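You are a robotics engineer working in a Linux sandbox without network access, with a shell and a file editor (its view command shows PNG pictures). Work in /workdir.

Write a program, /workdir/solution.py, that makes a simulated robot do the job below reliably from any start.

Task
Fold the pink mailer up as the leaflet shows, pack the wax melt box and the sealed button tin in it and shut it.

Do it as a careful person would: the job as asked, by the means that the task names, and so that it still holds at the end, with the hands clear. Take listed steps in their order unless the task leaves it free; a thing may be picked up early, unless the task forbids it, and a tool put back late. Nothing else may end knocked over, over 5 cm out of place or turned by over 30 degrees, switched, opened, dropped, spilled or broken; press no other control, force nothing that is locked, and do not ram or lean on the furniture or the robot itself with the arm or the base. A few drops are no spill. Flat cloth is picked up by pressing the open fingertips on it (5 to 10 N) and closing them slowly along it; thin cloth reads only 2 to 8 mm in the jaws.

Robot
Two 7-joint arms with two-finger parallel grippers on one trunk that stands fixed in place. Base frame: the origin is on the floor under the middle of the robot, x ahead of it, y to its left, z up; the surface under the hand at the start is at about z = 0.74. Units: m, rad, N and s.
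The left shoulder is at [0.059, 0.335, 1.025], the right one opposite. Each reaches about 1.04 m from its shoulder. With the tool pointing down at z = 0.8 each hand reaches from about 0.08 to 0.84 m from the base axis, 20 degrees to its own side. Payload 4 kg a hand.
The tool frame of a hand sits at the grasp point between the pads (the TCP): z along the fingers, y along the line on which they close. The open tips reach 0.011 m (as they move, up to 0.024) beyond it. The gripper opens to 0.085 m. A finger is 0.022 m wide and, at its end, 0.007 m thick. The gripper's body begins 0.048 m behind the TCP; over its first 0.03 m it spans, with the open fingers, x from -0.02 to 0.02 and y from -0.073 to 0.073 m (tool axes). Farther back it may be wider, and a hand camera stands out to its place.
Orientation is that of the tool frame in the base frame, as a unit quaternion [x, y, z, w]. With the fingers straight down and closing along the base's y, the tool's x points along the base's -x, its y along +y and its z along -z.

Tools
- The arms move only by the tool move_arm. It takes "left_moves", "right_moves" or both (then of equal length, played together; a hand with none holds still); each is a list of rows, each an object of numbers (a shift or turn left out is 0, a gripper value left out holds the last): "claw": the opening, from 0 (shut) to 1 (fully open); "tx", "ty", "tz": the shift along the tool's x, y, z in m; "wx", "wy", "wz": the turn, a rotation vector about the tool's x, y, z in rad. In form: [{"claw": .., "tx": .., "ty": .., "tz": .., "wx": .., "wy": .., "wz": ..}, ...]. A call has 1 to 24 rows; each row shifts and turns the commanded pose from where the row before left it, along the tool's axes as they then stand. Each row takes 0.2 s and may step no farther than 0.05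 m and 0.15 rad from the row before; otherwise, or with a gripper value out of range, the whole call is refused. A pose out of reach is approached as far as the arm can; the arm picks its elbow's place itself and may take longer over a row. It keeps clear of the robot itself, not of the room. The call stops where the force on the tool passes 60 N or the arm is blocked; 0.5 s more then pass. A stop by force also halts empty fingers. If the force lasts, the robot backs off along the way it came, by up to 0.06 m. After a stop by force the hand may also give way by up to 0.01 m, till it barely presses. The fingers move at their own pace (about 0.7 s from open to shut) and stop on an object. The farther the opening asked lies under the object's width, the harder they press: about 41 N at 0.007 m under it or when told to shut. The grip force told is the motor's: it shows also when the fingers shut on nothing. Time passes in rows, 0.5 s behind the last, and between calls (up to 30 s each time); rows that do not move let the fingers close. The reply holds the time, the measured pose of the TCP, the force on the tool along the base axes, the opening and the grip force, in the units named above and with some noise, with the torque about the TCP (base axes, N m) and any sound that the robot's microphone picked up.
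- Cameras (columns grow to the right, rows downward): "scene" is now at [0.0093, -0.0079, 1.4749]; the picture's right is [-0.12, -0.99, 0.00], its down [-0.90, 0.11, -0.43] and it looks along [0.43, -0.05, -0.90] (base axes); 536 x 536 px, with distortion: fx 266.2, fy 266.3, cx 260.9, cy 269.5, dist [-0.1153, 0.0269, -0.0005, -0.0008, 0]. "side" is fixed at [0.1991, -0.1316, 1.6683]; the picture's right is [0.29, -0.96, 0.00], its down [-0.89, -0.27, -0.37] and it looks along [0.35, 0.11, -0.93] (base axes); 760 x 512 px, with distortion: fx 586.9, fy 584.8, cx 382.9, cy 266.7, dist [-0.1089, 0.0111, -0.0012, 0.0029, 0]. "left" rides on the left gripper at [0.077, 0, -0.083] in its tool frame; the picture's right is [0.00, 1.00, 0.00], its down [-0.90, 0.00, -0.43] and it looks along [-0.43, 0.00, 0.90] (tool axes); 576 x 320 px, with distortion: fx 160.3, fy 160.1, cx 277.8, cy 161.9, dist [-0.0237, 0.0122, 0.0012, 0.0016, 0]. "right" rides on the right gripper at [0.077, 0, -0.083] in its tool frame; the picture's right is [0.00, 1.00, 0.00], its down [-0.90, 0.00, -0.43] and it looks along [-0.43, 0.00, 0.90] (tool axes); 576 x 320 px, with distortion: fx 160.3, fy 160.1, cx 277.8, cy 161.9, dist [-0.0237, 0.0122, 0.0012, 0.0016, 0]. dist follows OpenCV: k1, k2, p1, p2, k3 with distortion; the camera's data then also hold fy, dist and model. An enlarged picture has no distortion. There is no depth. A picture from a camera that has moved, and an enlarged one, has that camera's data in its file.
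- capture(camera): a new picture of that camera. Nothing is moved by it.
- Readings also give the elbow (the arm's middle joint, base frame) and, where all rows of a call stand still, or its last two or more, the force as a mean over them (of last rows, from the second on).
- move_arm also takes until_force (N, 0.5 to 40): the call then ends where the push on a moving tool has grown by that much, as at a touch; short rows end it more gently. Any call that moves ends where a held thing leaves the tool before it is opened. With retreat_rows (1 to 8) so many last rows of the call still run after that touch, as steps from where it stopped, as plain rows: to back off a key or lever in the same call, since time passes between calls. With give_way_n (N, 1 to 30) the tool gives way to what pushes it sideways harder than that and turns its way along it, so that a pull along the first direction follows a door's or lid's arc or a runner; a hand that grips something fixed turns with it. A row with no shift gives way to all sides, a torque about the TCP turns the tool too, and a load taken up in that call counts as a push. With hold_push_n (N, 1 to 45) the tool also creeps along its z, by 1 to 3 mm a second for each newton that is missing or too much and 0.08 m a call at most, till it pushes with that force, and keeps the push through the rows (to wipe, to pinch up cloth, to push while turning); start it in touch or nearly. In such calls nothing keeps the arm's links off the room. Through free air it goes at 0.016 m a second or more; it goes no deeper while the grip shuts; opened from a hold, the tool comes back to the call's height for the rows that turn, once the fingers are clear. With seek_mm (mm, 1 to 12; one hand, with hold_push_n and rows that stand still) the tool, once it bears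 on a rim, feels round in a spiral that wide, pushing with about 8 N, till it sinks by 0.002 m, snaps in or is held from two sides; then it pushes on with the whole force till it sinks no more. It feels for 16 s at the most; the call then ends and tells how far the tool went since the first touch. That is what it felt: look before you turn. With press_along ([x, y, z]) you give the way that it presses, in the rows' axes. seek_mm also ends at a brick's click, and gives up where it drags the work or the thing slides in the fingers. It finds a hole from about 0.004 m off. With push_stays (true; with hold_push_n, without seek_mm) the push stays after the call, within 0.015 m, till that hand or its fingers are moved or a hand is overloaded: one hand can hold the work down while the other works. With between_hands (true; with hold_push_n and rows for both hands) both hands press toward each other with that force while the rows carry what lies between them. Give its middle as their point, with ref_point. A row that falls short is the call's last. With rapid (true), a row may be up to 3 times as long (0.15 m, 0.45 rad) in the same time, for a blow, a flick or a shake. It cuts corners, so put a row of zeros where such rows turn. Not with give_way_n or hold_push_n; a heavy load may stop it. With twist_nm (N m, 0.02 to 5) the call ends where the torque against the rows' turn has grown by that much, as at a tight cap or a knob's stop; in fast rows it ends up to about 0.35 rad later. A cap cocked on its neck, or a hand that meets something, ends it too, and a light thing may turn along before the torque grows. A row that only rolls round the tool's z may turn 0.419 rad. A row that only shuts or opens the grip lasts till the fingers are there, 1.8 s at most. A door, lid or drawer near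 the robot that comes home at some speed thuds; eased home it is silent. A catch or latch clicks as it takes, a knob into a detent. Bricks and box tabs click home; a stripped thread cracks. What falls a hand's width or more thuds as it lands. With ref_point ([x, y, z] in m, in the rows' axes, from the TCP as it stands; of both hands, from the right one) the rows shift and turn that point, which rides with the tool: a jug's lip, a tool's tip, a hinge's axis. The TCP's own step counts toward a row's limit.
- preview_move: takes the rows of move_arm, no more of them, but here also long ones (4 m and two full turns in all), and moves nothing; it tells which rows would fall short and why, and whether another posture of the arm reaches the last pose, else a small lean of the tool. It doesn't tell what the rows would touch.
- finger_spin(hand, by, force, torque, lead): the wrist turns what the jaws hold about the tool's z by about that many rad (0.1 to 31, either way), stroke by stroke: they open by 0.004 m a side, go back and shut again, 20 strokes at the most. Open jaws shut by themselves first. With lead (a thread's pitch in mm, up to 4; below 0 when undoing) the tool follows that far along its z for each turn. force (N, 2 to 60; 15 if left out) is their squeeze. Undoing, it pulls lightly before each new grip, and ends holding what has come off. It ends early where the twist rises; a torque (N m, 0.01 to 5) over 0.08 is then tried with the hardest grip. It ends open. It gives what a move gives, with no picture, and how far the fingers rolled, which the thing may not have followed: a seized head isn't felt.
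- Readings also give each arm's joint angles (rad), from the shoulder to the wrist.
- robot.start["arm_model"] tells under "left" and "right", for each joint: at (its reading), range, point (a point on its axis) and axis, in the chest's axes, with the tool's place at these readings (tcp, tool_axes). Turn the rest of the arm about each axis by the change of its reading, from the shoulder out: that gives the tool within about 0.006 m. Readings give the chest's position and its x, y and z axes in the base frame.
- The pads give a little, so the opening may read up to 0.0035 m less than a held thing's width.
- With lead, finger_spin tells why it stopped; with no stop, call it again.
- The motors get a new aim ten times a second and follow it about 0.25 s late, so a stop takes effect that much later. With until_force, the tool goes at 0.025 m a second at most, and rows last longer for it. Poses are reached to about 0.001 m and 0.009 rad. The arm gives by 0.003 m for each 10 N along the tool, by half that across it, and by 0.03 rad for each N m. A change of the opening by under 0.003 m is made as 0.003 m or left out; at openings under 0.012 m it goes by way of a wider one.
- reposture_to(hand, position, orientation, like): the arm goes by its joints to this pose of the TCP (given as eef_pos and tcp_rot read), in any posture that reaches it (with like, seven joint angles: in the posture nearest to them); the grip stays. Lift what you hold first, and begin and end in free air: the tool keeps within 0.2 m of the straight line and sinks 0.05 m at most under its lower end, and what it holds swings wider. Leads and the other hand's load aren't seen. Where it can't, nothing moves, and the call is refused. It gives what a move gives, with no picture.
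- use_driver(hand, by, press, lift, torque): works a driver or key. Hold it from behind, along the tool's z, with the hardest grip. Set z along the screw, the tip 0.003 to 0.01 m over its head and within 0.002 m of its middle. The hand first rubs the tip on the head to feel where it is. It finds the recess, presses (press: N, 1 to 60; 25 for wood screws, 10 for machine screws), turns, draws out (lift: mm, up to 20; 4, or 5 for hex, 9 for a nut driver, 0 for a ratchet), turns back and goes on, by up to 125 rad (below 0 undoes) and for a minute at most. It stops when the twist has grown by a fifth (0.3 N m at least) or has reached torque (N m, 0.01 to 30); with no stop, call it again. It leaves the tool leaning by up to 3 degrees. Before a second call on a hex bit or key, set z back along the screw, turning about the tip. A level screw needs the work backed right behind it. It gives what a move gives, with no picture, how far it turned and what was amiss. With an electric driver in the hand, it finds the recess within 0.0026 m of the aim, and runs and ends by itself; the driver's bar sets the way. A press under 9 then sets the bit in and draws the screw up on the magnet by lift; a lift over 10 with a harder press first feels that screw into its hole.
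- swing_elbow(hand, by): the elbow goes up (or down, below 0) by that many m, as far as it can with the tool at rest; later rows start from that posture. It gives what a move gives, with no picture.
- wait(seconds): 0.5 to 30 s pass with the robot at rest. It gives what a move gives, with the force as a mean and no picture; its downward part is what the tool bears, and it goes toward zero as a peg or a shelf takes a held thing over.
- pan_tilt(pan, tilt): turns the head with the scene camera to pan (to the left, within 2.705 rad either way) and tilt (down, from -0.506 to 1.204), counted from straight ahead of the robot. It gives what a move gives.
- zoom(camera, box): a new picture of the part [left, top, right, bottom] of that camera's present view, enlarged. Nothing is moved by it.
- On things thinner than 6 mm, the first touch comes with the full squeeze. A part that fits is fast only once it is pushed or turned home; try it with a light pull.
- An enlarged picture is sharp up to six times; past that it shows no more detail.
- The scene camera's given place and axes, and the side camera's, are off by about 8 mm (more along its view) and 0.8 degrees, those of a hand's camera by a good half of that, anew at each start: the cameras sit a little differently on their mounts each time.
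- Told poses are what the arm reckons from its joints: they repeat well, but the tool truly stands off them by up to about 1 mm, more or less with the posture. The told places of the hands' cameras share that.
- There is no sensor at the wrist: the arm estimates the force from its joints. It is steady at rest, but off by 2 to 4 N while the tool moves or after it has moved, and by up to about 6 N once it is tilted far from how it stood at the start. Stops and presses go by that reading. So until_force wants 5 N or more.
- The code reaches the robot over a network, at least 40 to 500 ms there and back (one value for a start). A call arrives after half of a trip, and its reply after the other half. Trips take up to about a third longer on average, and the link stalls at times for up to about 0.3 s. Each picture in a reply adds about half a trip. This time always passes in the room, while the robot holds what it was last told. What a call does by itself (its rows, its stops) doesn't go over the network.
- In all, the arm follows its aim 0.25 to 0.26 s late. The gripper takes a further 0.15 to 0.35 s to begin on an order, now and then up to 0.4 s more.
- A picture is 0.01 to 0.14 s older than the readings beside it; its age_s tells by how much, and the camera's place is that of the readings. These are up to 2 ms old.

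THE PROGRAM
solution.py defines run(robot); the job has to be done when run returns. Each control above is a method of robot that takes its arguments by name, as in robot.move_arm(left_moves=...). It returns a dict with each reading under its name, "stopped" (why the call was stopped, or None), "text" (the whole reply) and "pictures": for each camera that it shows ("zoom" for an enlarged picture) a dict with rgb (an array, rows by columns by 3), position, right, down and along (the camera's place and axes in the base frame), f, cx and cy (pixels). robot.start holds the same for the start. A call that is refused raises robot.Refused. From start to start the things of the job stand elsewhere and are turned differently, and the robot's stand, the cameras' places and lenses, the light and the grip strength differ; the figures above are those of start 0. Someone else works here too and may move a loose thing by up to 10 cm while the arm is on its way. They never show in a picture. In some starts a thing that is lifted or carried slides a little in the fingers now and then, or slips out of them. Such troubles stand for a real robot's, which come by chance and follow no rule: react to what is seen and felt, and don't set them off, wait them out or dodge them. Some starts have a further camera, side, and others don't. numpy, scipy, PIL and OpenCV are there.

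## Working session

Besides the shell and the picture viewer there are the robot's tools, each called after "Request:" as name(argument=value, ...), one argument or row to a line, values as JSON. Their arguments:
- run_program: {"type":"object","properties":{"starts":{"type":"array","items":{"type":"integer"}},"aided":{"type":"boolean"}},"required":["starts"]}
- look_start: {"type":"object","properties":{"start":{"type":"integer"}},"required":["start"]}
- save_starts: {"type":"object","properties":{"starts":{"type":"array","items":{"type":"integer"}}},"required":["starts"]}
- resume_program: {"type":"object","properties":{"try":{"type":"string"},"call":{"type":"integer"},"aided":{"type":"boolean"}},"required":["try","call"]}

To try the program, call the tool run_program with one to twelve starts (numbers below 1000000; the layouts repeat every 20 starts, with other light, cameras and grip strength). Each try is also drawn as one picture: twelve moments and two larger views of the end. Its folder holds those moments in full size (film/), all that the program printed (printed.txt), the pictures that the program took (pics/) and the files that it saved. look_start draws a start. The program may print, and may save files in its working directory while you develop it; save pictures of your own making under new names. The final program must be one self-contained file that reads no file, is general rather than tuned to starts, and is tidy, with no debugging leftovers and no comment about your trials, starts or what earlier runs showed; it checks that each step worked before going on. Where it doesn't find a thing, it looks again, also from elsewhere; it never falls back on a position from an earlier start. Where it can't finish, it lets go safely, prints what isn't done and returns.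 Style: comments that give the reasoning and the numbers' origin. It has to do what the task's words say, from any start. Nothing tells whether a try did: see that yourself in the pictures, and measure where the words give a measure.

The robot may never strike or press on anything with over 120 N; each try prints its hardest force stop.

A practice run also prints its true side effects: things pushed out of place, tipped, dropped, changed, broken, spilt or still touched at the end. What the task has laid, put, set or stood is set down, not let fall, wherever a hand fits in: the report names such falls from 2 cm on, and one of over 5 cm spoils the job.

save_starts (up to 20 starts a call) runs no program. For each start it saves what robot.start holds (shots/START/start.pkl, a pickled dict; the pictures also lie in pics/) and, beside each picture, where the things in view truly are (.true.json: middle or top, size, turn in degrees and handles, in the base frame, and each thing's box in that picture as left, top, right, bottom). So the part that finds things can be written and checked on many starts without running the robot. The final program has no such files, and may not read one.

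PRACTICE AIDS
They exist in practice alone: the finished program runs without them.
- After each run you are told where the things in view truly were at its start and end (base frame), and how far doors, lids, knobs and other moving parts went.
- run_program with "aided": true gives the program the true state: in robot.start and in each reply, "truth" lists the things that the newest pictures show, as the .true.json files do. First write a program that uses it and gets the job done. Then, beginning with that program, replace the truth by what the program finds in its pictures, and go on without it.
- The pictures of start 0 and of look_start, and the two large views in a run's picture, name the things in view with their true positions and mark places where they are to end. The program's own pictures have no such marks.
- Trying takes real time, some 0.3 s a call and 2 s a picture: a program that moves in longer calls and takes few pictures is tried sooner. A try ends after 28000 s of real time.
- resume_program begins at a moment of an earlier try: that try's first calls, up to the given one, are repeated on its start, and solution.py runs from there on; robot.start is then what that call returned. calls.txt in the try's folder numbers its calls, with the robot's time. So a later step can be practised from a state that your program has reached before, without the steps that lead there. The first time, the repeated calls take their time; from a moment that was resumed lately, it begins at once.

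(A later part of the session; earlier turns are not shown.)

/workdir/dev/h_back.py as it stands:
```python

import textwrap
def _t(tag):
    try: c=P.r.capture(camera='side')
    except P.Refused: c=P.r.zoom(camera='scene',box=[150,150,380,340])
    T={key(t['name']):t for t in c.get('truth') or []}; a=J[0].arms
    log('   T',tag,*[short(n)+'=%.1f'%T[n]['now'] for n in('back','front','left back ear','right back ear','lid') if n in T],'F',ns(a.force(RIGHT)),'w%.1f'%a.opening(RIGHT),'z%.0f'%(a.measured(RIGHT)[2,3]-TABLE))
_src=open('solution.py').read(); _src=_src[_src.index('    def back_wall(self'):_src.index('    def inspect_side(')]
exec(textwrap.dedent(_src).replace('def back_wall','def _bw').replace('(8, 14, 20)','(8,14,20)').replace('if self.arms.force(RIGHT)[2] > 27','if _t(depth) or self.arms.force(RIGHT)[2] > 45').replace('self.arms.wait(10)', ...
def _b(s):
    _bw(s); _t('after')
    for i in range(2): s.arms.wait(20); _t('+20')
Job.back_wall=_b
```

```bash
cd /workdir; sed -n 268,575p src/d_job.py
```

```text
        start, goal = self.local([item.place[:2], spot])
        turned = 150 * side - self.place[2]
        self.arms.go({side: [tips([*start[:2], CARRY_HEIGHT], down(azimuth), item.width),
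                             tips([*goal[:2], CARRY_HEIGHT], down(turned), item.width)]}, carrying=True)
        self.set_down(side, item, goal, turned)
        self.arms.back_out(side, 130)
        item.place = np.r_[spot, 0]

    # ---- laying the blank out

    def route(self):
        """Places along which the flat blank can slide to where it is folded: lid away, as near the bench as may be."""
        points = panel_points({}, 25)
        margin = 155  # the finger that lifts the front wall stands on the table before it
        goal = self.room.nearest_free(BENCH - (15, 0, 0), points, margin)
        # Nearer to the robot, the left arm needs the blank a little to the right to bend its elbow enough.
        goal = self.room.nearest_free(goal - (0, .3 * max(0, BENCH[0] - 15 - goal[0]), 0), points, margin)
        shares = span(0, 1, 1 / max(1, abs(goal[2] - self.place[2]) / 8, gap(goal[None], self.place[None]) / 25))
        straight = [place_of(between(self.place, goal, share)) for share in shares[:-1]]
        return [self.room.nearest_free(place, points) for place in straight] + [goal]

    def lay_out(self):
        """Clear the items out of the way and slide the blank square in front of the robot."""
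        self.find_items(self.wax, self.tin)
        self.measure()
        for _ in range(12):  # the wrists follow a turn of about 50 degrees, so it may take several drags
            route = self.route()
            side_lanes = [(x, y, 0) for x in range(-280, 281, 20) for y in (-45, 0, 45)]
            swept = np.vstack([apply(frame(place), panel_points({}, 20)) for place in route]
                              + [apply(between(route[-1], self.bench, share), side_lanes) for share in (0, .5, 1)])
            in_the_way = [item for item in (self.wax, self.tin) if gap(item.footprint(item.place), swept) < 16]
            if in_the_way:
                self.retire(*HAND)
                self.park(in_the_way[0], swept)
                self.find_items(self.wax, self.tin)
            elif np.all(np.abs(route[-1] - self.place) < (9, 12, 3)):
                return
            else:
                self.drag([place for place in route if abs(place[2] - self.place[2]) <= 48])
        raise Failed('the blank does not follow the fingers')

    def drag(self, route):
        """Slide the blank along the places with a fingertip of each hand pressed on it."""
        start, half_way = self.place, place_of(between(self.place, route[-1], .5))
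        spots = panel_points({}, 12, .55)
        nearest = np.minimum(*(apply(frame(place), spots)[:, 0] for place in (start, route[-1])))
        on_table = nearest > self.room.front + 30
        x, y, _ = apply(frame(half_way), spots).T
        # Far apart and on a line through the centroid, the two fingers steer it best.
        away = np.abs(x - apply(frame(half_way), CENTROID)[0])
        spot = {side: spots[(-side * y - .4 * away + 1000 * on_table).argmax()] for side in HAND}

        def finger(side, z):
            return tips([*spot[side][:2], z], down(180 - 45 * side - half_way[2]))

        self.arms.go({side: [finger(side, 150), finger(side, 60)] for side in HAND}, grip={side: 0 for side in HAND})
        if not self.measure():
            self.arms.go({side: finger(side, 9) for side in HAND})
            self.arms.go({side: finger(side, -1) for side in HAND}, step=5)  # the arms give: about 7 N each
            motions = [self.in_room(np.eye(4), place) for place in route]
            self.arms.go({side: [motion @ finger(side, -1) for motion in motions] for side in HAND}, step=12, turn=5)
            self.set_place(route[-1])
        self.arms.go({side: shift(z=140) @ self.arms.aim(side) for side in HAND})
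        self.measure()

    # ---- holding the mailer by its front wall

    def check_pinch(self, side, what):
        if not 1.5 < self.arms.opening(side) < 7:  # a load pries the jaws open by up to 3 mm
            raise Failed(f'the {HAND[side]} hand does not hold the {what}')

    def hold(self, side):
        """Have that hand pinch the front wall and keep it upright."""
        if self.holder == side:
            return self.check_pinch(side, 'front wall')
        self.retire(side)
        if self.holder:
            self.move(side, [pose([150, FRONT, 170], down(0, 40)), HOLD @ shift(z=-60), HOLD], 50)
            self.arms.grip(side, 0)
            self.check_pinch(side, 'front wall')
            self.let_go()
            self.holder = side
            return None
        for _ in range(3):
            # A wall that has sprung back is taken as it leans, then set upright.
            leaning = about(rot(x=.7 * (90 - self.folds['front'])), [0, FRONT, MID]) @ HOLD
            self.move(side, leaning @ shift(z=-90), 50)
            if not self.measure([side]):
                break
        self.move(side, [leaning @ shift(z=-45), leaning])
        self.arms.grip(side, 0)
        self.holder = side
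        self.check_pinch(side, 'front wall')
        self.move(side, HOLD)
        self.folds['front'] = 90
        return None

    def let_go(self):
        """Release the front wall."""
        if self.holder:
            side, self.holder = self.holder, None
            self.arms.grip(side, 50)
            self.arms.back_out(side, 60)
            self.move(side, pose([170, FRONT, 180], down(0, 30)))
            self.retire(side)

    def begin(self, side, elbow=ELBOW_HALF):
        """Free that hand for a fold while the other holds the mailer."""
        self.hold(-side)
        self.retire(side, elbow=elbow)

    def slide(self, goal):
        """Slide the held mailer over the table."""
        self.arms.go({self.holder: self.in_room(mirror(HOLD, self.holder), goal)}, step=20, turn=4)
        self.set_place(goal)

    # ---- folding
    # Creases spring back by almost half of the angle that they were bent to, so each is bent well beyond its place.

    def front_wall(self):
        """The left hand holds the floor down; a right fingertip lifts the wall's edge and bends it over."""
        x, spread = 30, rot(x=-20) @ down(90)

        def rim(angle, inward=0):
            return np.array([x, FRONT - (WALL - inward) * cos(angle), MID + (WALL - inward) * sin(angle)])

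        def on_edge(angle, inward, dz=0):
            return tips(rim(angle, inward) + (0, -6.5, dz - 2.2), down(180))

        def under_rim(angle):
            return tips(rim(angle), down(-90), offset=(-11, 0, -14))

        def on_face(angle, radius=53):
            point = [x, FRONT - radius * cos(angle) - MID * sin(angle), MID + radius * sin(angle) - MID * cos(angle)]
            return tips(point, rot(x=np.interp(angle, [90, 140], [0, 15])) @ down(-90), offset=(-11, 0, 0))

        def on_floor(z, y=12):
            return tips([-10, y, z], spread, 85)

        self.retire(*HAND, elbow=ELBOW_OUT)
        self.arms.go({LEFT: [tips([-10, 12, 200], down(0), 85), on_floor(100)],
                      RIGHT: shift(100, -30) @ on_edge(0, -6, 200)}, grip={LEFT: 85, RIGHT: 0})
        if self.measure([LEFT, RIGHT], front=(0, 88)):
            raise Failed('the blank has been moved')
        flat = self.folds['front'] < 25
        self.move(RIGHT, on_edge(0, -6, 50))
        self.arms.go({LEFT: on_floor(9)})
        # The arms give by 1 mm for 1.9 N: this presses with some 35 N, and the second move trims it to that.
        self.arms.go({LEFT: shift(-2) @ on_floor(-16, 5)}, step=6)
        self.arms.go({LEFT: shift(*.55 * (self.arms.force(LEFT) - (0, 4, 35))) @ self.arms.aim(LEFT)}, step=8)
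        for push in (12, 14, 16, 18) if flat else ():
            # Pushed end on with some 12 N, the card's edge sticks to the finger and rides up with it.
            self.move(RIGHT, on_edge(0, -6, 10))
            self.move(RIGHT, on_edge(0, -6, -1.5), step=6)
            idle = self.arms.force(RIGHT)[1]
            self.move(RIGHT, on_edge(0, 7, -1), step=4)
            inward = 7 + np.clip(.6 * (push + self.arms.force(RIGHT)[1] - idle), 0, 8)
            self.move(RIGHT, [on_edge(0, inward, -1)] * 3 + [on_edge(angle, inward) for angle in span(0, 60, 3)])
            if idle - self.arms.force(RIGHT)[1] > 5:  # the wall still bears on the finger
                break
            self.move(RIGHT, on_edge(0, -6, 50))
        # The wall has sprung back to about 30 degrees: now the finger fits under it and can bend it over.
        self.move(RIGHT, [tips([x, -128, 52], down(180)), tips([x, -128, 52], down(-90)),
                          tips([x, -128, 22], down(-90)), under_rim(35)])
        self.move(RIGHT, [under_rim(angle) for angle in span(35, 80, 15)])
        self.move(RIGHT, [on_face(angle) for angle in (90, *span(90, 140, 8))], step=10, dwell=8)
        self.move(RIGHT, [on_face(100), shift(0, -50, 20) @ on_face(90), shift(100, -50, 150) @ on_face(90)], step=25)
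        self.arms.go({LEFT: [on_floor(9), on_floor(120)]}, step=20)
        self.folds['front'] = 76
        self.move(RIGHT, READY)
        self.measure([LEFT], front=(0, 100))
        if self.folds['front'] < 50:
            raise Failed('the front wall has not stayed up')

    def back_wall(self):
        """Tip the blank by its front wall until the right hand can pinch the lid, and swing the lid over."""
        self.begin(RIGHT, ELBOW_HIGH)
        begin = max(0, self.folds.get('back', 0))
        self.folds.setdefault('lid', 0)

        def carried(angle):
            # Once the lid has risen clear of the leaflet, the hands take the mailer on to the bench.
            tip = about(rot(y=-np.interp(angle, [0, 48], [18, 0])), [-110, 0, 0])
            share = np.interp(angle, [max(48, begin), max(96, begin + 30)], [0, 1])
            return inv(self.arms.frame) @ between(self.place, self.bench, share) @ tip

        def holder(angle):
            # The front wall is rolled out of the lid's way toward the end.
            return about(rot(x=np.interp(angle, [0, 48, 90, 150], [8, 0, 0, 25])), [0, FRONT, MID]) @ mirror(HOLD, LEFT)

        def on_lid(angle, lid):
            return panel_frames({'back': angle, 'lid': lid})['lid'] @ pose([104, 172, MID], EDGEWISE)

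        grasp = carried(begin) @ on_lid(begin, self.folds['lid'])
        self.move(RIGHT, [tips([250, 50, 220], down(180)), tips([250, 130, 200], down(90, 30)),
                          grasp @ shift(z=-75)], 50)
        self.arms.go({LEFT: carried(begin) @ holder(begin)}, turn=4)
        self.move(RIGHT, grasp, step=20)
        self.arms.grip(RIGHT, 0)
        self.check_pinch(RIGHT, 'lid')
        # The lid is bent back on the way, so that it passes over the front wall and later stays open.
        angles = span(begin, 150, 8)
        lids = np.interp(angles, [max(56, begin), 150], [self.folds['lid'], -50])
        self.arms.go({LEFT: [carried(angle) @ holder(angle) for angle in angles],
                      RIGHT: [carried(angle) @ on_lid(angle, lid) for angle, lid in zip(angles, lids)]}, step=20)
        self.set_place(self.bench)
        # These are the angles that the creases spring back to; the table has bent the ears outward.
        self.folds.update({'back': 86, 'lid': -27, 'left back ear': -31, 'right back ear': -31})
        self.check_pinch(RIGHT, 'lid')
        for depth in (8, 14, 20):  # press the crease on, with up to about 30 N
            self.move(RIGHT, shift(0, -.3 * depth, -.95 * depth) @ on_lid(150, -50), step=4)
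            if self.arms.force(RIGHT)[2] > 27:
                break
        self.arms.wait(10)  # a crease that is held takes a little more set
        self.move(RIGHT, on_lid(150, -50))
        self.arms.grip(RIGHT, 25)
        shares = span(0, 1, 1 / 6)
        self.arms.go({LEFT: [holder(150 - 60 * share) for share in shares],
                      RIGHT: [on_lid(150 - 56 * share, -50 + 25 * share) for share in shares]})
        self.arms.grip(RIGHT, 55)
        self.arms.back_out(RIGHT, 80)
        self.inspect_side(RIGHT, back=(0, 110))
        if self.folds['back'] < 72:
            raise Failed('the back wall has not stayed up')

    def inspect_side(self, side, **ranges):
        """Measure from above that side of the box, where its walls and ears show against the table."""
        if self.holder:
            self.check_pinch(self.holder, 'front wall')
        self.move(side, [tips([230, 20, 120], down(180, 40)), tips([160, 0, 75], down(180, 40))], 0)
        self.measure([side], **ranges)

    def ears(self, side):
        """Sweep both ears of one side in with the closed fingertips, almost flat onto their walls.

        That leaves them at about 87 degrees. At under 80 their lower edges jam the side wall as it rises.
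        """
        self.begin(side)
        back, front = (f'{HAND[side]} {end} ear' for end in ('back', 'front'))

        def at(x, y, z=15, yaw=0):
            return tips([x, y, z], rot(z=yaw) @ down(-90, 50))

        self.move(side, at(204, 50, 90), 0)
        if self.folds.get(back, 0) < 55:
            self.move(side, [at(204, 103, 90), at(174, 103, 25), at(112, 103)])
            self.move(side, [at(116, 82), at(124, 64), at(126, 52)], step=12)
        self.move(side, [at(116, 36), at(104, 24), at(92, 21, yaw=-10), at(74, 24, yaw=-15), at(50, 36, yaw=-15)],
                  step=12, dwell=2)
        self.move(side, [at(79, 15, yaw=-10), at(124, 10, 20)])
        if self.folds.get(front, 0) < 55:
            self.move(side, [at(174, 0, 30), at(174, -76, 25), at(126, -76)])
            self.move(side, at(126, -52), step=12)
        self.move(side, [at(116, -36), at(104, -24), at(95, -21.6), at(70, -23, yaw=6), at(51, -33, yaw=12)],
                  step=12, dwell=2)
        self.move(side, [at(75, -20, yaw=5), at(124, -15, 20), at(194, 0, 75)])
        self.folds.update({back: 87, front: 87})
        self.inspect_side(side, back=(60, 110), **{back: (-40, 120), front: (-40, 120)})
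        if min(self.folds[back], self.folds[front]) < 55:
            raise Failed('an ear has not stayed in')

    def nudge(self, side):
        """Push the back wall upright: the side walls only lock between walls that stand within 5 degrees."""
        def at(x, y, z=36):
            return tips([x, y, z], down(180, 75))

        self.move(side, [at(190, 95, 72), at(70, 95)], 0)
        self.move(side, at(70, 61), step=10, dwell=3)
        self.move(side, [at(70, 85), at(190, 85, 72)])

    def side_wall(self, side):
        """Lift a side strip, roll it over the ears between the jaws and press its tabs into the floor."""
        outer, top, inner = (f'{HAND[side]} {part}' for part in ('outer', 'top', 'inner'))
        if self.folds.get(outer, 90) < 25:
            self.ears(side)  # a wall that was tried and did not rise has been jammed by an ear
        self.begin(side)
        if side == LEFT:
            self.nudge(side)

        def tipped(angle):
            return mirror(about(rot(y=-angle), [-100, 0, 0]) @ mirror(HOLD, LEFT), side)

        def finger(point, opening=0, edge=0):  # the upper finger's pad, or its outer edge, at a point
            return mirror(tips(point, down(-90, 55), opening, (0, opening / 2 + edge, 0)), side)

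        def under_strip(angle, radius):
            # Lifted near its end, the strip bends at all three creases in these proportions.
            frames = panel_frames({'right outer': angle, 'right top': .34 * angle, 'right inner': .26 * angle})
            return apply(frames['right inner'], (165 + radius, 0, 0))

        def jaws(lean, z, opening=44, x=95.5):  # the outer finger's pad at x
            return tips([x, 0, z], down(-90, lean), opening, (0, -opening / 2, 0))

        # The holding hand tips the mailer, so that the fingers get under the strip.
        self.arms.go({side: finger([280, 0, 60])}, grip={side: 0})
        self.arms.go({side: finger([260, 0, 28]), -side: tipped(14)})
        self.arms.go({side: finger([198, 0, 24])})
        lift = [finger(under_strip(angle, 42), edge=6.2) for angle in range(24, 65, 8)]
        self.arms.go({side: [finger([200, 0, 38])] + lift, -side: [tipped(7), tipped(0)]}, step=20)
        # The jaws open and roll upright astride the wall, which curls the strip over into the box.
        self.arms.go({side: finger(under_strip(64, 36), 44, 6.2)}, grip={side: 44}, dwell=3)
        self.move(side, [jaws(55, 54, x=108), jaws(50, 54)], step=10)
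        self.move(side, [jaws(35, 52), jaws(20, 48)], step=10, turn=5)
        self.move(side, [jaws(5, 40), jaws(0, 31)], step=10, turn=5)
        self.arms.clicks = 0
        self.move(side, jaws(0, 30, 36), 36, dwell=2)
        for _ in range(4):
            # The tabs scrape over the floor and wedge there unless the strip can rise by 2.5 mm. With the hand
```

```bash
cd /workdir; cat src/a_geo.py src/b_arms.py
```

```text
"""Fold the pink mailer, pack the wax melt box and the button tin in it, and shut it.

Lengths are in mm and angles in degrees. Poses are 4 x 4 matrices. Most are given in the mailer's
frame: the origin is on the table under the middle of its floor, x runs to the right, y toward
the lid, z up. A hand is named by its side, +1 or -1; the arms are mirror images, so a move is
written for the right hand and mirrored for the left.

A model of the blank, panels hinged on creases, is fitted to the pictures to tell where the mailer
is and how far each crease is folded. Waypoints are the model's dimensions plus room for the fingers.
"""
from contextlib import suppress

import cv2
import numpy as np
from scipy.optimize import least_squares
from scipy.spatial.transform import Rotation

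RIGHT, LEFT = 1, -1
HAND = {RIGHT: 'right', LEFT: 'left'}
TABLE = 740.0  # height of the table top, from the robot's description
inv = np.linalg.inv


class Failed(Exception):
    """A step did not have the effect that it should have had."""


# ---------------------------------------------------------------- geometry

def sin(angle):
    return np.sin(np.radians(angle))


def cos(angle):
    return np.cos(np.radians(angle))


def wrap(angle, low=-180, period=360):
    return (angle - low) % period + low


def rot(x=0, y=0, z=0):
    """Rotation matrix of a rotation vector."""
    return cv2.Rodrigues(np.radians([x, y, z]))[0]


def pose(point=(0, 0, 0), rotation=np.eye(3)):
    matrix = np.eye(4)
    matrix[:3, :3], matrix[:3, 3] = rotation, point
    return matrix


def shift(x=0, y=0, z=0):
    return pose((x, y, z))


def about(rotation, point):
    """The motion that turns everything about a point."""
    return pose(np.asarray(point, float) - rotation @ point, rotation)


def apply(matrix, points):
    return np.asarray(points, float) @ matrix[:3, :3].T + matrix[:3, 3]


def frame(place):
    """The frame of a thing that lies on the table at (x, y, yaw), in the base frame."""
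    return pose((place[0], place[1], TABLE), rot(z=place[2]))


def span(start, end, step):
    """Even steps from just after start up to end."""
    return np.linspace(start, end, max(1, int(np.ceil(abs(end - start) / step))) + 1)[1:]


def down(azimuth, lean=0):
    """Fingers down, the hand's camera toward the azimuth, the wrist leaning out toward +x.

    At -90 the camera is on the robot's side and the jaws close along x; at 180 they close along y.
    """
    return rot(y=lean) @ rot(z=azimuth) @ np.diag([1., -1, -1])


def tip_reach(opening):
    """How far the tips stand beyond the TCP: they swing on 57.5 mm links, from 11 mm when open."""
    return np.sqrt(57.5 ** 2 - (opening / 2 - 5.6) ** 2) - 33


def tips(point, rotation, opening=0, offset=(0, 0, 0)):
    """The TCP pose that puts the middle between the tips, plus an offset in tool axes, at a point."""
    return pose(point - rotation @ (np.array([0, 0, tip_reach(opening)]) + offset), rotation)


def mirror(matrix, side):
    return matrix if side == RIGHT else np.diag([-1., 1, 1, 1]) @ matrix @ np.diag([1., -1, 1, 1])


# ---------------------------------------------------------------- the blank

CARD = 2.7  # thickness; the creases hinge in the middle of it
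MID = CARD / 2
FRONT, BACK, LID, FLAP = -52.6, 52.6, 117.6, 218.9  # y of the cross creases in the flat blank
WALL = 65  # height of the walls


def blank_panels():
    """For each panel, as measured on the flat blank: parent, a point on the crease, its axis, outline."""
    def band(x, near, far):
        return [(-x, near), (x, near), (x, far), (-x, far)]

    def both_halves(half):
        return half + [(-x, y) for x, y in reversed(half)]

    panels = {
        'floor': (None, (0, 0), (0, 0), band(93.3, FRONT, BACK)),
        'front': ('floor', (0, FRONT), (-1, 0),
                  both_halves([(90, FRONT), (90, -117.5), (11, -117.5), (8, -109.5), (1, -106.5)])),
        'back': ('floor', (0, BACK), (1, 0), band(90, BACK, LID)),
        'lid': ('back', (0, LID), (1, 0), band(82, LID, FLAP)),
        'flap': ('lid', (0, FLAP), (1, 0), both_halves([(76.5, FLAP), (76.5, 258), (72, 269), (60, 277)])),
    }
    ear = np.array([(89.9, 55.8), (133, 55.8), (137, 59), (137, 100), (113, 114), (89.9, 115.5)])
    tabbed = [(165, 49), (227, 46.5), (227, 38), (230, 35), (230, 19), (227, 16)]
    for side, hand in HAND.items():
        for name, parent, crease, outline in (
                ('front ear', 'front', 89.9, ear * (1, -1)),
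                ('back ear', 'back', 89.9, ear),
                ('outer', 'floor', 93.3, [(93.3, -53), (158.3, -53), (158.3, 53), (93.3, 53)]),
                ('top', f'{hand} outer', 158.3, [(158.3, -49), (165, -49), (165, 49), (158.3, 49)]),
                ('inner', f'{hand} top', 165, tabbed + [(x, -y) for x, y in reversed(tabbed)]),
                ('wing', 'lid', 82, [(82, 120), (100, 125), (114, 135), (136, 163), (136, 192), (82, 212)])):
            panels[f'{hand} {name}'] = (parent, (side * crease, 0), (0, -side), np.array(outline) * (side, 1))
    return panels


PANELS = blank_panels()


def panel_frames(folds):
    """Where each panel of the flat blank has been carried to by the given crease angles."""
    frames = {None: np.eye(4)}
    for name, (parent, crease, axis, _) in PANELS.items():
        frames[name] = frames[parent] @ about(rot(*np.multiply(axis, folds.get(name, 0))), [*crease, MID])
    del frames[None]
    return frames


def along_outline(outline, step):
    """Evenly spaced points on a closed outline, and the direction in which it runs at each."""
    points, directions = [], []
    for start, end in zip(np.array(outline), np.roll(outline, -1, 0)):
        length = np.linalg.norm(end - start)
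        count = max(1, round(length / step))
        points.append(start + np.outer((np.arange(count) + .5) / count, end - start))
        directions.append(np.tile((end - start) / length, (count, 1)))
    return np.vstack(points), np.vstack(directions)


def at_height(points, z):
    return np.c_[points, np.full(len(points), z)]


def panel_points(folds, step=12, inset=0):
    """Points round all panels, drawn in toward each panel's middle by the share inset."""
    points = []
    for name, matrix in panel_frames(folds).items():
        rim = along_outline(PANELS[name][3], step)[0]
        points.append(apply(matrix, at_height(rim + inset * (rim.mean(0) - rim), MID)))
    return np.vstack(points)


# ---------------------------------------------------------------- moving

class OutOfReach(Failed):
    """An arm has fallen short of a pose."""


class Slipped(Failed):
    """What a hand carried has left its fingers."""


def to_chart(matrix, side):
    """Position, lean and azimuth of a base frame pose.

    Straight lines in these numbers never roll the wrist through the end of its range, which lies
    45 degrees from the posture with the camera toward the robot.
    """
    z = matrix[:3, 2]
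    level = np.hypot(*z[:2])
    lean = np.array([z[1], -z[0]]) * np.degrees(np.arctan2(level, -z[2])) / max(level, 1e-9)
    upright = rot(*-lean) @ matrix[:3, :3]
    return np.array([*matrix[:3, 3], *lean, wrap(np.degrees(np.arctan2(upright[1, 0], upright[0, 0])), -135 * side)])


def from_chart(chart):
    return pose(chart[:3], rot(*chart[3:5]) @ down(chart[5]))


def row_between(start, end):
    step = inv(start) @ end
    values = (*step[:3, 3] / 1000, *Rotation.from_matrix(step[:3, :3]).as_rotvec())
    return {key: round(float(value), 8) for key, value in zip(('tx', 'ty', 'tz', 'wx', 'wy', 'wz'), values)}


class Arms:
    """Turns paths of poses, given in self.frame, into the relative rows of move_arm."""

    def __init__(self, robot):
        self.robot, self.reading, self.frame = robot, robot.start, np.eye(4)
        self.command = {side: self.measured(side) for side in HAND}
        self.claw = {side: None for side in HAND}
        self.clicks = 0

    def measured(self, side):
        return pose(np.multiply(self.reading[f'{HAND[side]}_eef_pos'], 1000),
                    Rotation.from_quat(self.reading[f'{HAND[side]}_tcp_rot']).as_matrix())

    def aim(self, side):
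        return inv(self.frame) @ self.command[side]

    def opening(self, side):
        return self.reading[f'{HAND[side]}_opening'] * 1000

    def force(self, side):
        return self.frame[:3, :3].T @ self.reading[f'{HAND[side]}_ft_force']

    def limbs(self):
        """Balls, as (centre, radius) in the base frame, that cover the fingers, hands and forearms."""
        balls = []
        for side, hand in HAND.items():
            tool, half = self.measured(side), self.opening(side) / 2
            for way in (-1, 1):
                finger = np.linspace((0, way * (half + 4), tip_reach(2 * half) - 8), (0, way * (half / 2 + 24), -45), 7)
                balls += zip(apply(tool, finger), np.linspace(14, 24, 7))
            wrist, elbow = apply(tool, (0, 0, -310)), np.multiply(self.reading[f'{hand}_elbow'], 1000)
            arm = np.vstack([np.linspace(apply(tool, (0, 0, -110)), wrist, 6), np.linspace(wrist, elbow, 10)])
            balls += [(point, 55) for point in arm]
        return balls

    def note(self, reading):
        """Keep a reply, and count the clicks that the microphone heard."""
        self.reading = reading
        self.clicks += sum(line.count('click') for line in reading['text'].splitlines() if line.startswith('heard'))

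    def wait(self, seconds):
        self.note(self.robot.wait(seconds=seconds))

    def reposture(self, side, target, joints):
        """Go to a pose in the base frame with about these joint angles, unless the arm has them already."""
        if np.abs(np.subtract(self.reading[f'{HAND[side]}_joint angles'], joints)).max() > .15:
            self.note(self.robot.reposture_to(hand=HAND[side], position=(target[:3, 3] / 1000).tolist(), like=joints,
                                              orientation=Rotation.from_matrix(target[:3, :3]).as_quat().tolist()))
            self.command[side] = self.measured(side)

    def rows(self, waypoints, step, turn):
        """The rows of one call, the poses where they end, and how many waypoints are behind each row."""
        here = {side: self.command[side] for side in waypoints[0]}
        rows, passed = {side: [] for side in here}, [0]
        for index, waypoint in enumerate(waypoints):
            start = {side: to_chart(here[side], side) for side in here}
            change = {side: to_chart(waypoint[side], side) - start[side] for side in here}
            length = max(max(np.linalg.norm(d[:3]) / step, (np.hypot(*d[3:5]) + abs(d[5])) / turn)
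                         for d in change.values())
            count = max(1, int(np.ceil(length - 1e-6)))
            for k in range(1, count + 1):
                if len(passed) > 24:  # a call takes 24 rows
                    return rows, here, passed
                passed.append(index + (k == count))
                for side in here:
                    there = from_chart(start[side] + change[side] * k / count)
                    rows[side].append(row_between(here[side], there))
                    here[side] = there
        return rows, here, passed

    def go(self, paths, grip=None, step=45, turn=8.4, dwell=0, touch=None, carrying=False):
        """Move each hand of paths through its poses, together. True if the move ended at a touch.

        grip gives openings, which are ordered with the first row; step and turn limit a row, by default to
        just under the 50 mm and 0.15 rad allowed; dwell adds rows at rest; touch is the force that ends the move.
        """
        paths = {side: path if isinstance(path, list) else [path] for side, path in paths.items()}
        count = max(map(len, paths.values())) + dwell
        waypoints = [{side: self.frame @ path[min(i, len(path) - 1)] for side, path in paths.items()}
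                     for i in range(count)]
        setbacks = 0
        while waypoints:
            rows, ends, passed = self.rows(waypoints, step, turn)
            for side, opening in (grip or {}).items():
                if opening != self.claw[side]:
                    self.claw[side] = opening
                    rows[side][0]['claw'] = float(np.clip(opening / 85, 0, 1))
            options = {'until_force': touch} if touch else {}
            self.note(self.robot.move_arm(**{f'{HAND[side]}_moves': rows[side] for side in rows}, **options))
            stop, short = self.reading['stopped'], 'out of reach' in self.reading['text']
            self.command.update({side: self.measured(side) for side in rows} if stop or short else ends)
            if not stop and not short:
                waypoints = waypoints[passed[-1]:]
                continue
            setbacks += 1
            if not stop:
                # Rows are relative: after one that fell short, the last waypoint is aimed at anew.
                waypoints = waypoints[min(passed[-1], len(waypoints) - 1):]
            elif 'left the tool' in stop:
                if carrying:
                    raise Slipped('it slipped out of the fingers')
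                # Card that merely lay between the fingers is reported in this way, too.
                waypoints = waypoints[passed[int(stop.split('row ')[1].split()[0]) - 1]:]
                self.claw.update({side: None for side in grip or {}})
            elif touch and 'as much as was asked' in stop:
                return True
            else:
                raise Failed(stop)
            if setbacks > 3:
                raise OutOfReach('a pose is out of reach')
        return False

    def grip(self, side, opening):
        self.go({side: self.aim(side)}, grip={side: opening})

    def back_out(self, side, distance):
        self.go({side: self.aim(side) @ shift(z=-distance)})
```

```bash
cd /workdir; cat src/c_vis.py; cat dev/mk.py; cat dev/vb.sh; ls dev
```

```text
# ---------------------------------------------------------------- seeing

def sample(image, pixels):
    """Values of an image at an array of (column, row) positions; 0 outside it."""
    flat = np.asarray(pixels, np.float32).reshape(-1, 2)
    count = len(flat)
    grid = np.pad(flat, ((0, 1024 - count % 1024), (0, 0))).reshape(-1, 1024, 2)
    values = cv2.remap(np.asarray(image, np.float32), grid[..., 0], grid[..., 1], cv2.INTER_LINEAR)
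    return values.ravel()[:count].reshape(np.shape(pixels)[:-1])


def fill(image, outline, value=1):
    cv2.fillPoly(image, [np.round(np.multiply(outline, 16)).astype(np.int32)], value, shift=4)


def disc(radius):
    return cv2.getStructuringElement(cv2.MORPH_ELLIPSE, (2 * radius + 1,) * 2)


RIMS = [along_outline(panel[3], 5) for panel in PANELS.values()]
RIM_PANEL = np.concatenate([np.full(len(rim[0]), i) for i, rim in enumerate(RIMS)])
RIM_POINTS, RIM_DIRECTIONS = (np.vstack(part) for part in zip(*RIMS))
# Corners and points between them, since the lenses bend straight edges.
OUTLINES = [np.linspace(panel[3], np.roll(panel[3], -1, 0), 3, endpoint=False, axis=1).reshape(-1, 2)
            for panel in PANELS.values()]


def folded(points, panels, place, folds):
    """Points of the flat blank, each on the panel of that index, in the base frame."""
    matrices = (frame(place) @ np.array(list(panel_frames(folds).values())))[panels]
    return np.einsum('nij,nj->ni', matrices[:, :3, :3], points) + matrices[:, :3, 3]


class View:
    """A picture, sorted by colour, with the means to project into it."""

    def __init__(self, picture, error, limbs=()):
        self.error = error  # the camera's offset on its mount: a shift and a turn, in its own axes
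        self.origin = np.multiply(picture['position'], 1000)
        self.axes = np.array([picture['right'], picture['down'], picture['along']])
        self.focal = np.array([picture['f'], picture.get('fy', picture['f'])])
        self.centre = np.array([picture['cx'], picture['cy']]) - .5
        self.lens = picture.get('dist', np.zeros(5))
        # Ratios to green stay the same in light and shade. Measured logarithms, as (red, blue): table
        # (-0.125, 0.055), card (0.31, 0), wax box (0.22, 0.35), tin (under -0.4, 0), wood (over 0.1, under -0.25).
        rgb = cv2.GaussianBlur(picture['rgb'].astype(np.float32), (0, 0), .8) + 4
        red, blue = np.log(rgb[..., 0] / rgb[..., 1]), np.log(rgb[..., 2] / rgb[..., 1])
        lit, glaring = rgb.max(-1) > 55, rgb.max(-1) > 252
        # A camera's colour cast, up to 0.08, is read off the table.
        bluish = lit & ~glaring & (np.abs(red + .125) < .09) & (np.abs(blue - .055) < .1) & (blue - red > .1)
        if bluish.mean() > .02:
            red -= (np.median(red[bluish]) + .125) * ~glaring
            blue -= (np.median(blue[bluish]) - .055) * ~glaring
        # Black fingers and white arms take on the colour of the light, so whatever they may cover is left out.
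        hidden = np.zeros(red.shape, np.uint8)
        for point, radius in limbs:
            depth = (point - self.origin) @ self.axes[2]
            if depth > 2 * radius:
                cv2.circle(hidden, tuple(map(int, self.project(point))), int(radius * self.focal[0] / depth), 1, -1)
        clear = lit & (hidden == 0)
        self.red = red
        self.card = clear & (red > np.where(glaring, .08, .14)) & (np.abs(blue) < .14)
        self.table = lit & (red < -.05) & (red > -.28) & (blue > -.03) & (blue < .2)
        # Glare pales the tin's label to (-0.2, -0.04), which is still greener than the table.
        self.colours = {'teal': lit & ((red < -.33) & (blue < .2) | (red < -.16) & (blue < -.015)),
                        'purple': (rgb.max(-1) > 25) & (red > .03) & (blue > np.where(lit, .15, .25)),
                        'pale': clear & (rgb.min(-1) > 100) & (red > -.05) & (blue > -.14) & ~self.card}
        # +1 on card, -1 on what is surely not card, 0 where one can't tell.
        self.vote = self.card.astype(np.float32) - (self.table | clear & ~self.card & ((red < .14) | (blue < -.25)))

    def project(self, points):
        local = ((points - self.origin) @ self.axes.T - self.error[:3]) @ rot(*self.error[3:])
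        x, y = np.moveaxis(np.clip(local[..., :2] / np.maximum(local[..., 2:], 1), -3, 3), -1, 0)
        k1, k2, p1, p2, _ = self.lens
        r2 = x * x + y * y
        gain = 1 + k1 * r2 + k2 * r2 * r2
        return np.stack([x * gain + 2 * p1 * x * y + p2 * (r2 + 2 * x * x),
                         y * gain + p1 * (r2 + 2 * y * y) + 2 * p2 * x * y], -1) * self.focal + self.centre

    def silhouette(self, place, folds):
        """The pixels that the model covers."""
        image = np.zeros(self.red.shape, np.uint8)
        for outline, matrix in zip(OUTLINES, panel_frames(folds).values()):
            for z in (0, CARD):
                fill(image, self.project(apply(frame(place) @ matrix, at_height(outline, z))))
        return image

    def agreement(self, place, folds):
        """Card less background inside the model's silhouette, in square mm at the mailer."""
        pixel = np.linalg.norm(frame(place)[:3, 3] - self.origin) / self.focal[0]
        return float((self.silhouette(place, folds) * self.vote).sum()) * pixel ** 2

    def edges(self, place, folds, reach):
        """Rim points on the model's silhouette, their panels, the card's edge next to each, its normal."""
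        low, high = at_height(RIM_POINTS, 0), at_height(RIM_POINTS, CARD)
        pixels, upper, ahead = (self.project(folded(points, RIM_PANEL, place, folds))
                                for points in (low, high, low + at_height(RIM_DIRECTIONS, 0)))
        normals = (ahead - pixels)[:, ::-1] * (1, -1)
        normals /= np.maximum(np.linalg.norm(normals, axis=1, keepdims=True), 1e-6)
        model = self.silhouette(place, folds)
        normals[sample(model, pixels + 3 * normals) > sample(model, pixels - 3 * normals)] *= -1
        outer = (((upper - pixels) * normals).sum(1) > 0)[:, None]
        points, pixels = np.where(outer, high, low), np.where(outer, upper, pixels)
        on_rim = ((sample(model, pixels + 2 * normals) + sample(model, pixels + 5 * normals) < .1)
                  & (sample(model, pixels - 2 * normals) > .9))
        # The edge is where the colour is half way between card 3 pixels inside and table 3 outside.
        steps = np.arange(-reach - 3, reach + 3.1, .5)
        line = pixels[:, None] + steps[:, None] * normals[:, None]
        red = sample(self.red, line)
        half = (red[:, :-13] + red[:, 13:]) / 2
        before, after = red[:, 6:-7] - half, red[:, 7:-6] - half
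        is_edge = ((sample(self.card, line)[:, :-13] > .9) & (sample(self.table, line)[:, 13:] > .9)
                   & (before > 0) & (after <= 0))
        distance = np.where(is_edge, steps[6:-7] + .5 * before / np.maximum(before - after, 1e-6), 99)
        distance = distance[np.arange(len(distance)), np.abs(distance).argmin(1)]
        good = on_rim & (distance < 99)
        return points[good], RIM_PANEL[good], (pixels + distance[:, None] * normals)[good], normals[good]


def search_mailer(view, place, folds, reach, turn):
    """The place within reach and turn of the given one that lays most of the model on card, and that share."""
    points = panel_points(folds, 30, .12)
    best = (place, -1)
    for reach, turn, step in ((reach, turn, 20), (15, 6, 5)):  # coarse, then fine
        centre = best[0]
        steps = np.arange(-reach, reach + 1, step)
        shifts = at_height(np.stack(np.meshgrid(steps, steps), -1).reshape(-1, 2), 0)
        for yaw in np.arange(-turn, turn + .1, step * .4):
            pixels = view.project(apply(frame(centre + (0, 0, yaw)), points) + shifts[:, None])
            scores = sample(view.vote, pixels).mean(1)
            if scores.max() > best[1]:
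                best = (centre + (*shifts[scores.argmax(), :2], yaw), scores.max())
    return best


def scan_fold(views, place, folds, name, angles):
    """Of the angles at which a crease fits the pictures about equally well, the nearest to the expected one."""
    scores = np.array([sum(view.agreement(place, {**folds, name: angle}) for view in views) for angle in angles])
    # Leaving the expected angle has to be paid for, with 2 square mm a degree.
    return angles[(scores - 2 * np.abs(angles - folds.get(name, 0))).argmax()]


def fit_mailer(views, place, folds, loose=(), errors=()):
    """Fit the place, the loose creases and the cameras' errors to the card's edges.

    Returns the place, the folds and the number of edge points within 1.5 pixels of the model.
    """
    def unpack(x):
        for error, values in zip(errors, x[3 + len(loose):].reshape(-1, 6)):
            error[:] = values
        return x[:3], {**folds, **dict(zip(loose, x[3:]))}

    def misses(x):
        model = unpack(x)
        return np.concatenate([((view.project(folded(points, panels, *model)) - pixels) * normals).sum(1)
                               for view, (points, panels, pixels, normals) in zip(views, edges)])

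    def residuals(x):  # edges that lie far off weigh less
        miss = misses(x)
        return np.r_[miss / (1 + (3 * miss / reach) ** 2) ** .25, (x - expected) / doubt]

    x = np.concatenate([place, [folds.get(name, 0) for name in loose], *errors])
    expected = np.r_[x[:3 + len(loose)], np.zeros(6 * len(errors))]
    # The cameras' errors are of the size that the robot's description gives.
    doubt = np.array([10, 10, 5] + [5] * len(loose) + [5, 5, 5, .5, .5, .5] * len(errors))
    for reach in (12, 6, 3):  # how many pixels from the model an edge is looked for
        edges = [view.edges(*unpack(x), reach) for view in views]
        x = least_squares(residuals, x, x_scale='jac', max_nfev=12).x
    return *unpack(x), int((np.abs(misses(x)) < 1.5).sum())


class Item:
    """A thing to be packed: its measured size, and the part of it that shows its colour."""
    HEIGHT = 17

    def __init__(self, name, colour, width, length):
        self.name, self.colour, self.width, self.length, self.place = name, colour, width, length, None
        self.is_round = width == length
        if self.is_round:  # the tin's label, 41 mm across, on its top
            self.corners = np.array([(20.5 * cos(a), 20.5 * sin(a), self.HEIGHT) for a in range(0, 360, 10)])
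        else:
            self.corners = np.array([(x * length / 2, y * width / 2, z)
                                     for x in (-1, 1) for y in (-1, 1) for z in (0, self.HEIGHT)])

    def footprint(self, place):
        if self.is_round:
            return np.array([place[:2] + self.width / 2 * np.array([cos(a), sin(a)]) for a in range(0, 360, 30)])
        rim = along_outline(np.array([(-1, -1), (1, -1), (1, 1), (-1, 1)]) * (self.length / 2, self.width / 2), 9)[0]
        return apply(frame(place), at_height(rim, 0))[:, :2]

    def find(self, view, centre, reach, floor=0):
        """Its place (x, y, yaw) in the base frame within reach of the centre, or None."""
        cell = max(1, reach / 300)
        steps = np.arange(-reach, reach, cell)
        grid = np.stack(np.meshgrid(steps + centre[0], steps + centre[1]), -1)
        top = TABLE + floor + self.HEIGHT
        # The picture is laid out on the plane of the item's top, where sizes are true.
        pixels = view.project(np.dstack([grid, np.full(grid.shape[:2], top)]))
        coloured, pale = (np.uint8(sample(view.colours[colour], pixels) > .5) for colour in (self.colour, 'pale'))
        masks = [cv2.morphologyEx(coloured, cv2.MORPH_CLOSE, disc(int(9 / cell)))]
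        if not self.is_round:
            # From afar the thin frame round the wax box's white label is lost, so the label is taken in, too.
            labelled = coloured | pale & (cv2.distanceTransform(1 - coloured, cv2.DIST_L2, 3) < 45 / cell)
            masks.append(cv2.morphologyEx(cv2.morphologyEx(labelled, cv2.MORPH_CLOSE, disc(int(4 / cell))),
                                          cv2.MORPH_OPEN, disc(int(4 / cell))))
        directions = np.array([(cos(a), sin(a)) for a in range(0, 360, 15)])

        def extents(x):
            corners = apply(frame(x[:3]), self.corners + (0, 0, floor))
            rays = corners - view.origin
            seen = view.origin[:2] + rays[:, :2] * (top - view.origin[2]) / rays[:, 2:]
            return (seen @ directions.T).max(0) + x[3]  # x[3]: blur makes the patch larger or smaller all round

        # A patch counts as the item if its outline fits the item's to within a pixel and 1.5 mm.
        best, least = None, 1
        contours = [contour for mask in masks
                    for contour in cv2.findContours(mask, cv2.RETR_EXTERNAL, cv2.CHAIN_APPROX_SIMPLE)[0]]
        for contour in contours:
            hull = cv2.convexHull(grid[contour[:, 0, 1], contour[:, 0, 0]].astype(np.float32))[:, 0]
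            if cv2.contourArea(hull) < .3 * self.width * self.length:
                continue
            middle, (first, second), yaw = cv2.minAreaRect(hull)
            found = (hull @ directions.T).max(0)
            guess = [*middle, yaw + 90 * (first < second), 0]
            fit = least_squares(lambda x: np.r_[extents(x) - found, 1.5 * x[3]], guess)
            pixel = np.linalg.norm(view.origin - (*middle, top)) / view.focal[0]
            misfit = np.sqrt(np.mean(fit.fun ** 2)) / (1.5 + pixel)
            if misfit < least:
                best, least = fit.x[:3], misfit
        return best


class Room:
    """A map of the table: how far each point is from what stands on it, apart from the job's things."""
    CELL = 4
    CORNER = np.array([100, -600])

    def __init__(self, view, own_points):
        x, y = np.meshgrid(np.arange(225) * self.CELL + self.CORNER[0], np.arange(300) * self.CELL + self.CORNER[1])
        bare = (sample(view.table, view.project(np.dstack([x, y, np.full(x.shape, TABLE)]))) > .5).astype(np.uint8)
        bare = cv2.morphologyEx(bare, cv2.MORPH_OPEN, disc(2))
        _, labels, stats, _ = cv2.connectedComponentsWithStats(bare)
        large = np.isin(labels, 1 + np.flatnonzero(stats[1:, cv2.CC_STAT_AREA] > 300))
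        # The table's edges run along the base axes. The blank may hang over its front and right ones.
        self.front = x[0, (large.sum(0) > 15).argmax()]
        self.right = y[(large.sum(1) > 15).argmax(), 0]
        own = np.zeros_like(bare)
        for column, row in np.round(self.cells(own_points)).astype(int):
            cv2.circle(own, (column, row), 3, 1, -1)
        own = cv2.morphologyEx(own, cv2.MORPH_CLOSE, disc(14))
        free = large | (own > 0) | (x < self.front + 12) | (y < self.right + 12)
        free = cv2.morphologyEx(free.astype(np.uint8), cv2.MORPH_CLOSE, disc(2))
        self.distance = self.CELL * (cv2.distanceTransform(free, cv2.DIST_L2, 5)
                                     - cv2.distanceTransform(1 - free, cv2.DIST_L2, 5))

    def cells(self, points):
        return (np.asarray(points)[..., :2] - self.CORNER) / self.CELL

    def clearance(self, points):
        return sample(self.distance, self.cells(points))

    def nearest_free(self, place, points, margin=85):
        """The nearest place, turned alike and at least margin behind the table's edge, where the points are clear."""
        steps = np.arange(-150, 151, 5)
        shifts = np.stack(np.meshgrid(steps, steps), -1).reshape(-1, 2)
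        clear = self.clearance(apply(frame(place), points)[:, :2] + shifts[:, None]).min(1)
        lacking = np.maximum(0, 14 - clear) + np.maximum(0, self.front + margin - place[0] - shifts[:, 0])
        # Giving way toward the robot is preferred to giving way sideways.
        return place + (*shifts[(20 * lacking + np.hypot(shifts[:, 0], 2 * shifts[:, 1])).argmin()], 0)

"""mk.py final | [trust=1] [last=N | n=STEPS] [state=RUN:STEP,RUN:STEP] [watch=A[,B]] [once=1]"""
import sys,glob
o=dict(a.split('=') if '=' in a else (a,1) for a in sys.argv[1:])
s=''.join(open(f).read() for f in sorted(glob.glob('/workdir/src/*.py')))
if 'final' not in o:
    st={}
    for x in filter(None,o.get('state','').split(',')):
        run,i=x.split(':'); d='/workdir/runs/'+(run.replace('_','_start') if 'start' not in run else run)
        l=[l for l in open(d+'/log.txt') if l.startswith(i+' ') or l.startswith('end')][0]; print(d,l.strip())
        st[float(l.split()[-1][:-1])]=open(f'{d}/state_{i}.txt').read()
    assert len(st)==len(list(filter(None,o.get('state','').split(','))))
    s+=open('/workdir/dev/dbg.py').read().replace('__TRUST__',o.get('trust','0')).replace('__STATE__',repr(st)).replace('__LAST__',o.get('last','None')).replace('__N__',o.get('n','None')).replace('__WATCH__','['+o.get('watch','')+']').replace('__TRIES__',o.get('once','0'))
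if 'hook' in o: s+=open('/workdir/dev/'+o['hook']+'.py').read()
open('/workdir/solution.py','w').write(s); compile(s,'s','exec')
cd /workdir; sed "s/@D/$2/; s/@W/$3/" dev/h_back.txt > dev/h_back.py; python3 dev/mk.py state=$1:3 n=1 once=1 hook=h_back
cal.py
cam.py
col.py
core.py
ctl.py
data.py
dbg.py
design.py
e1.py
ed.py
f.py
geo.py
h_back.py
h_back.txt
h_both.py
h_nudge.py
h_shut.py
ik.py
iv.py
k2.py
kin.py
lib0.py
m_scene.png
mk.py
mk.sh
mont.py
n_box.pkl
n_packed.pkl
n_wings.pkl
ov.py
ov2.py
p.sh
probe.py
rect.png
rect.py
rep.py
s_back.pkl
s_ears.pkl
s_flap.pkl
s_pack.pkl
s_steady.pkl
s_wings.pkl
scan.py
sim.py
src_046
src_047
steps.py
summ.py
t0.py
t1.py
t2.py
ti.py
ti2.py
tm.py
top.py
tw.py
v.png
v1.py
v2.py
v3.py
v4.py
v5.py
v6.py
vb.sh
vis.py
wm.py
```

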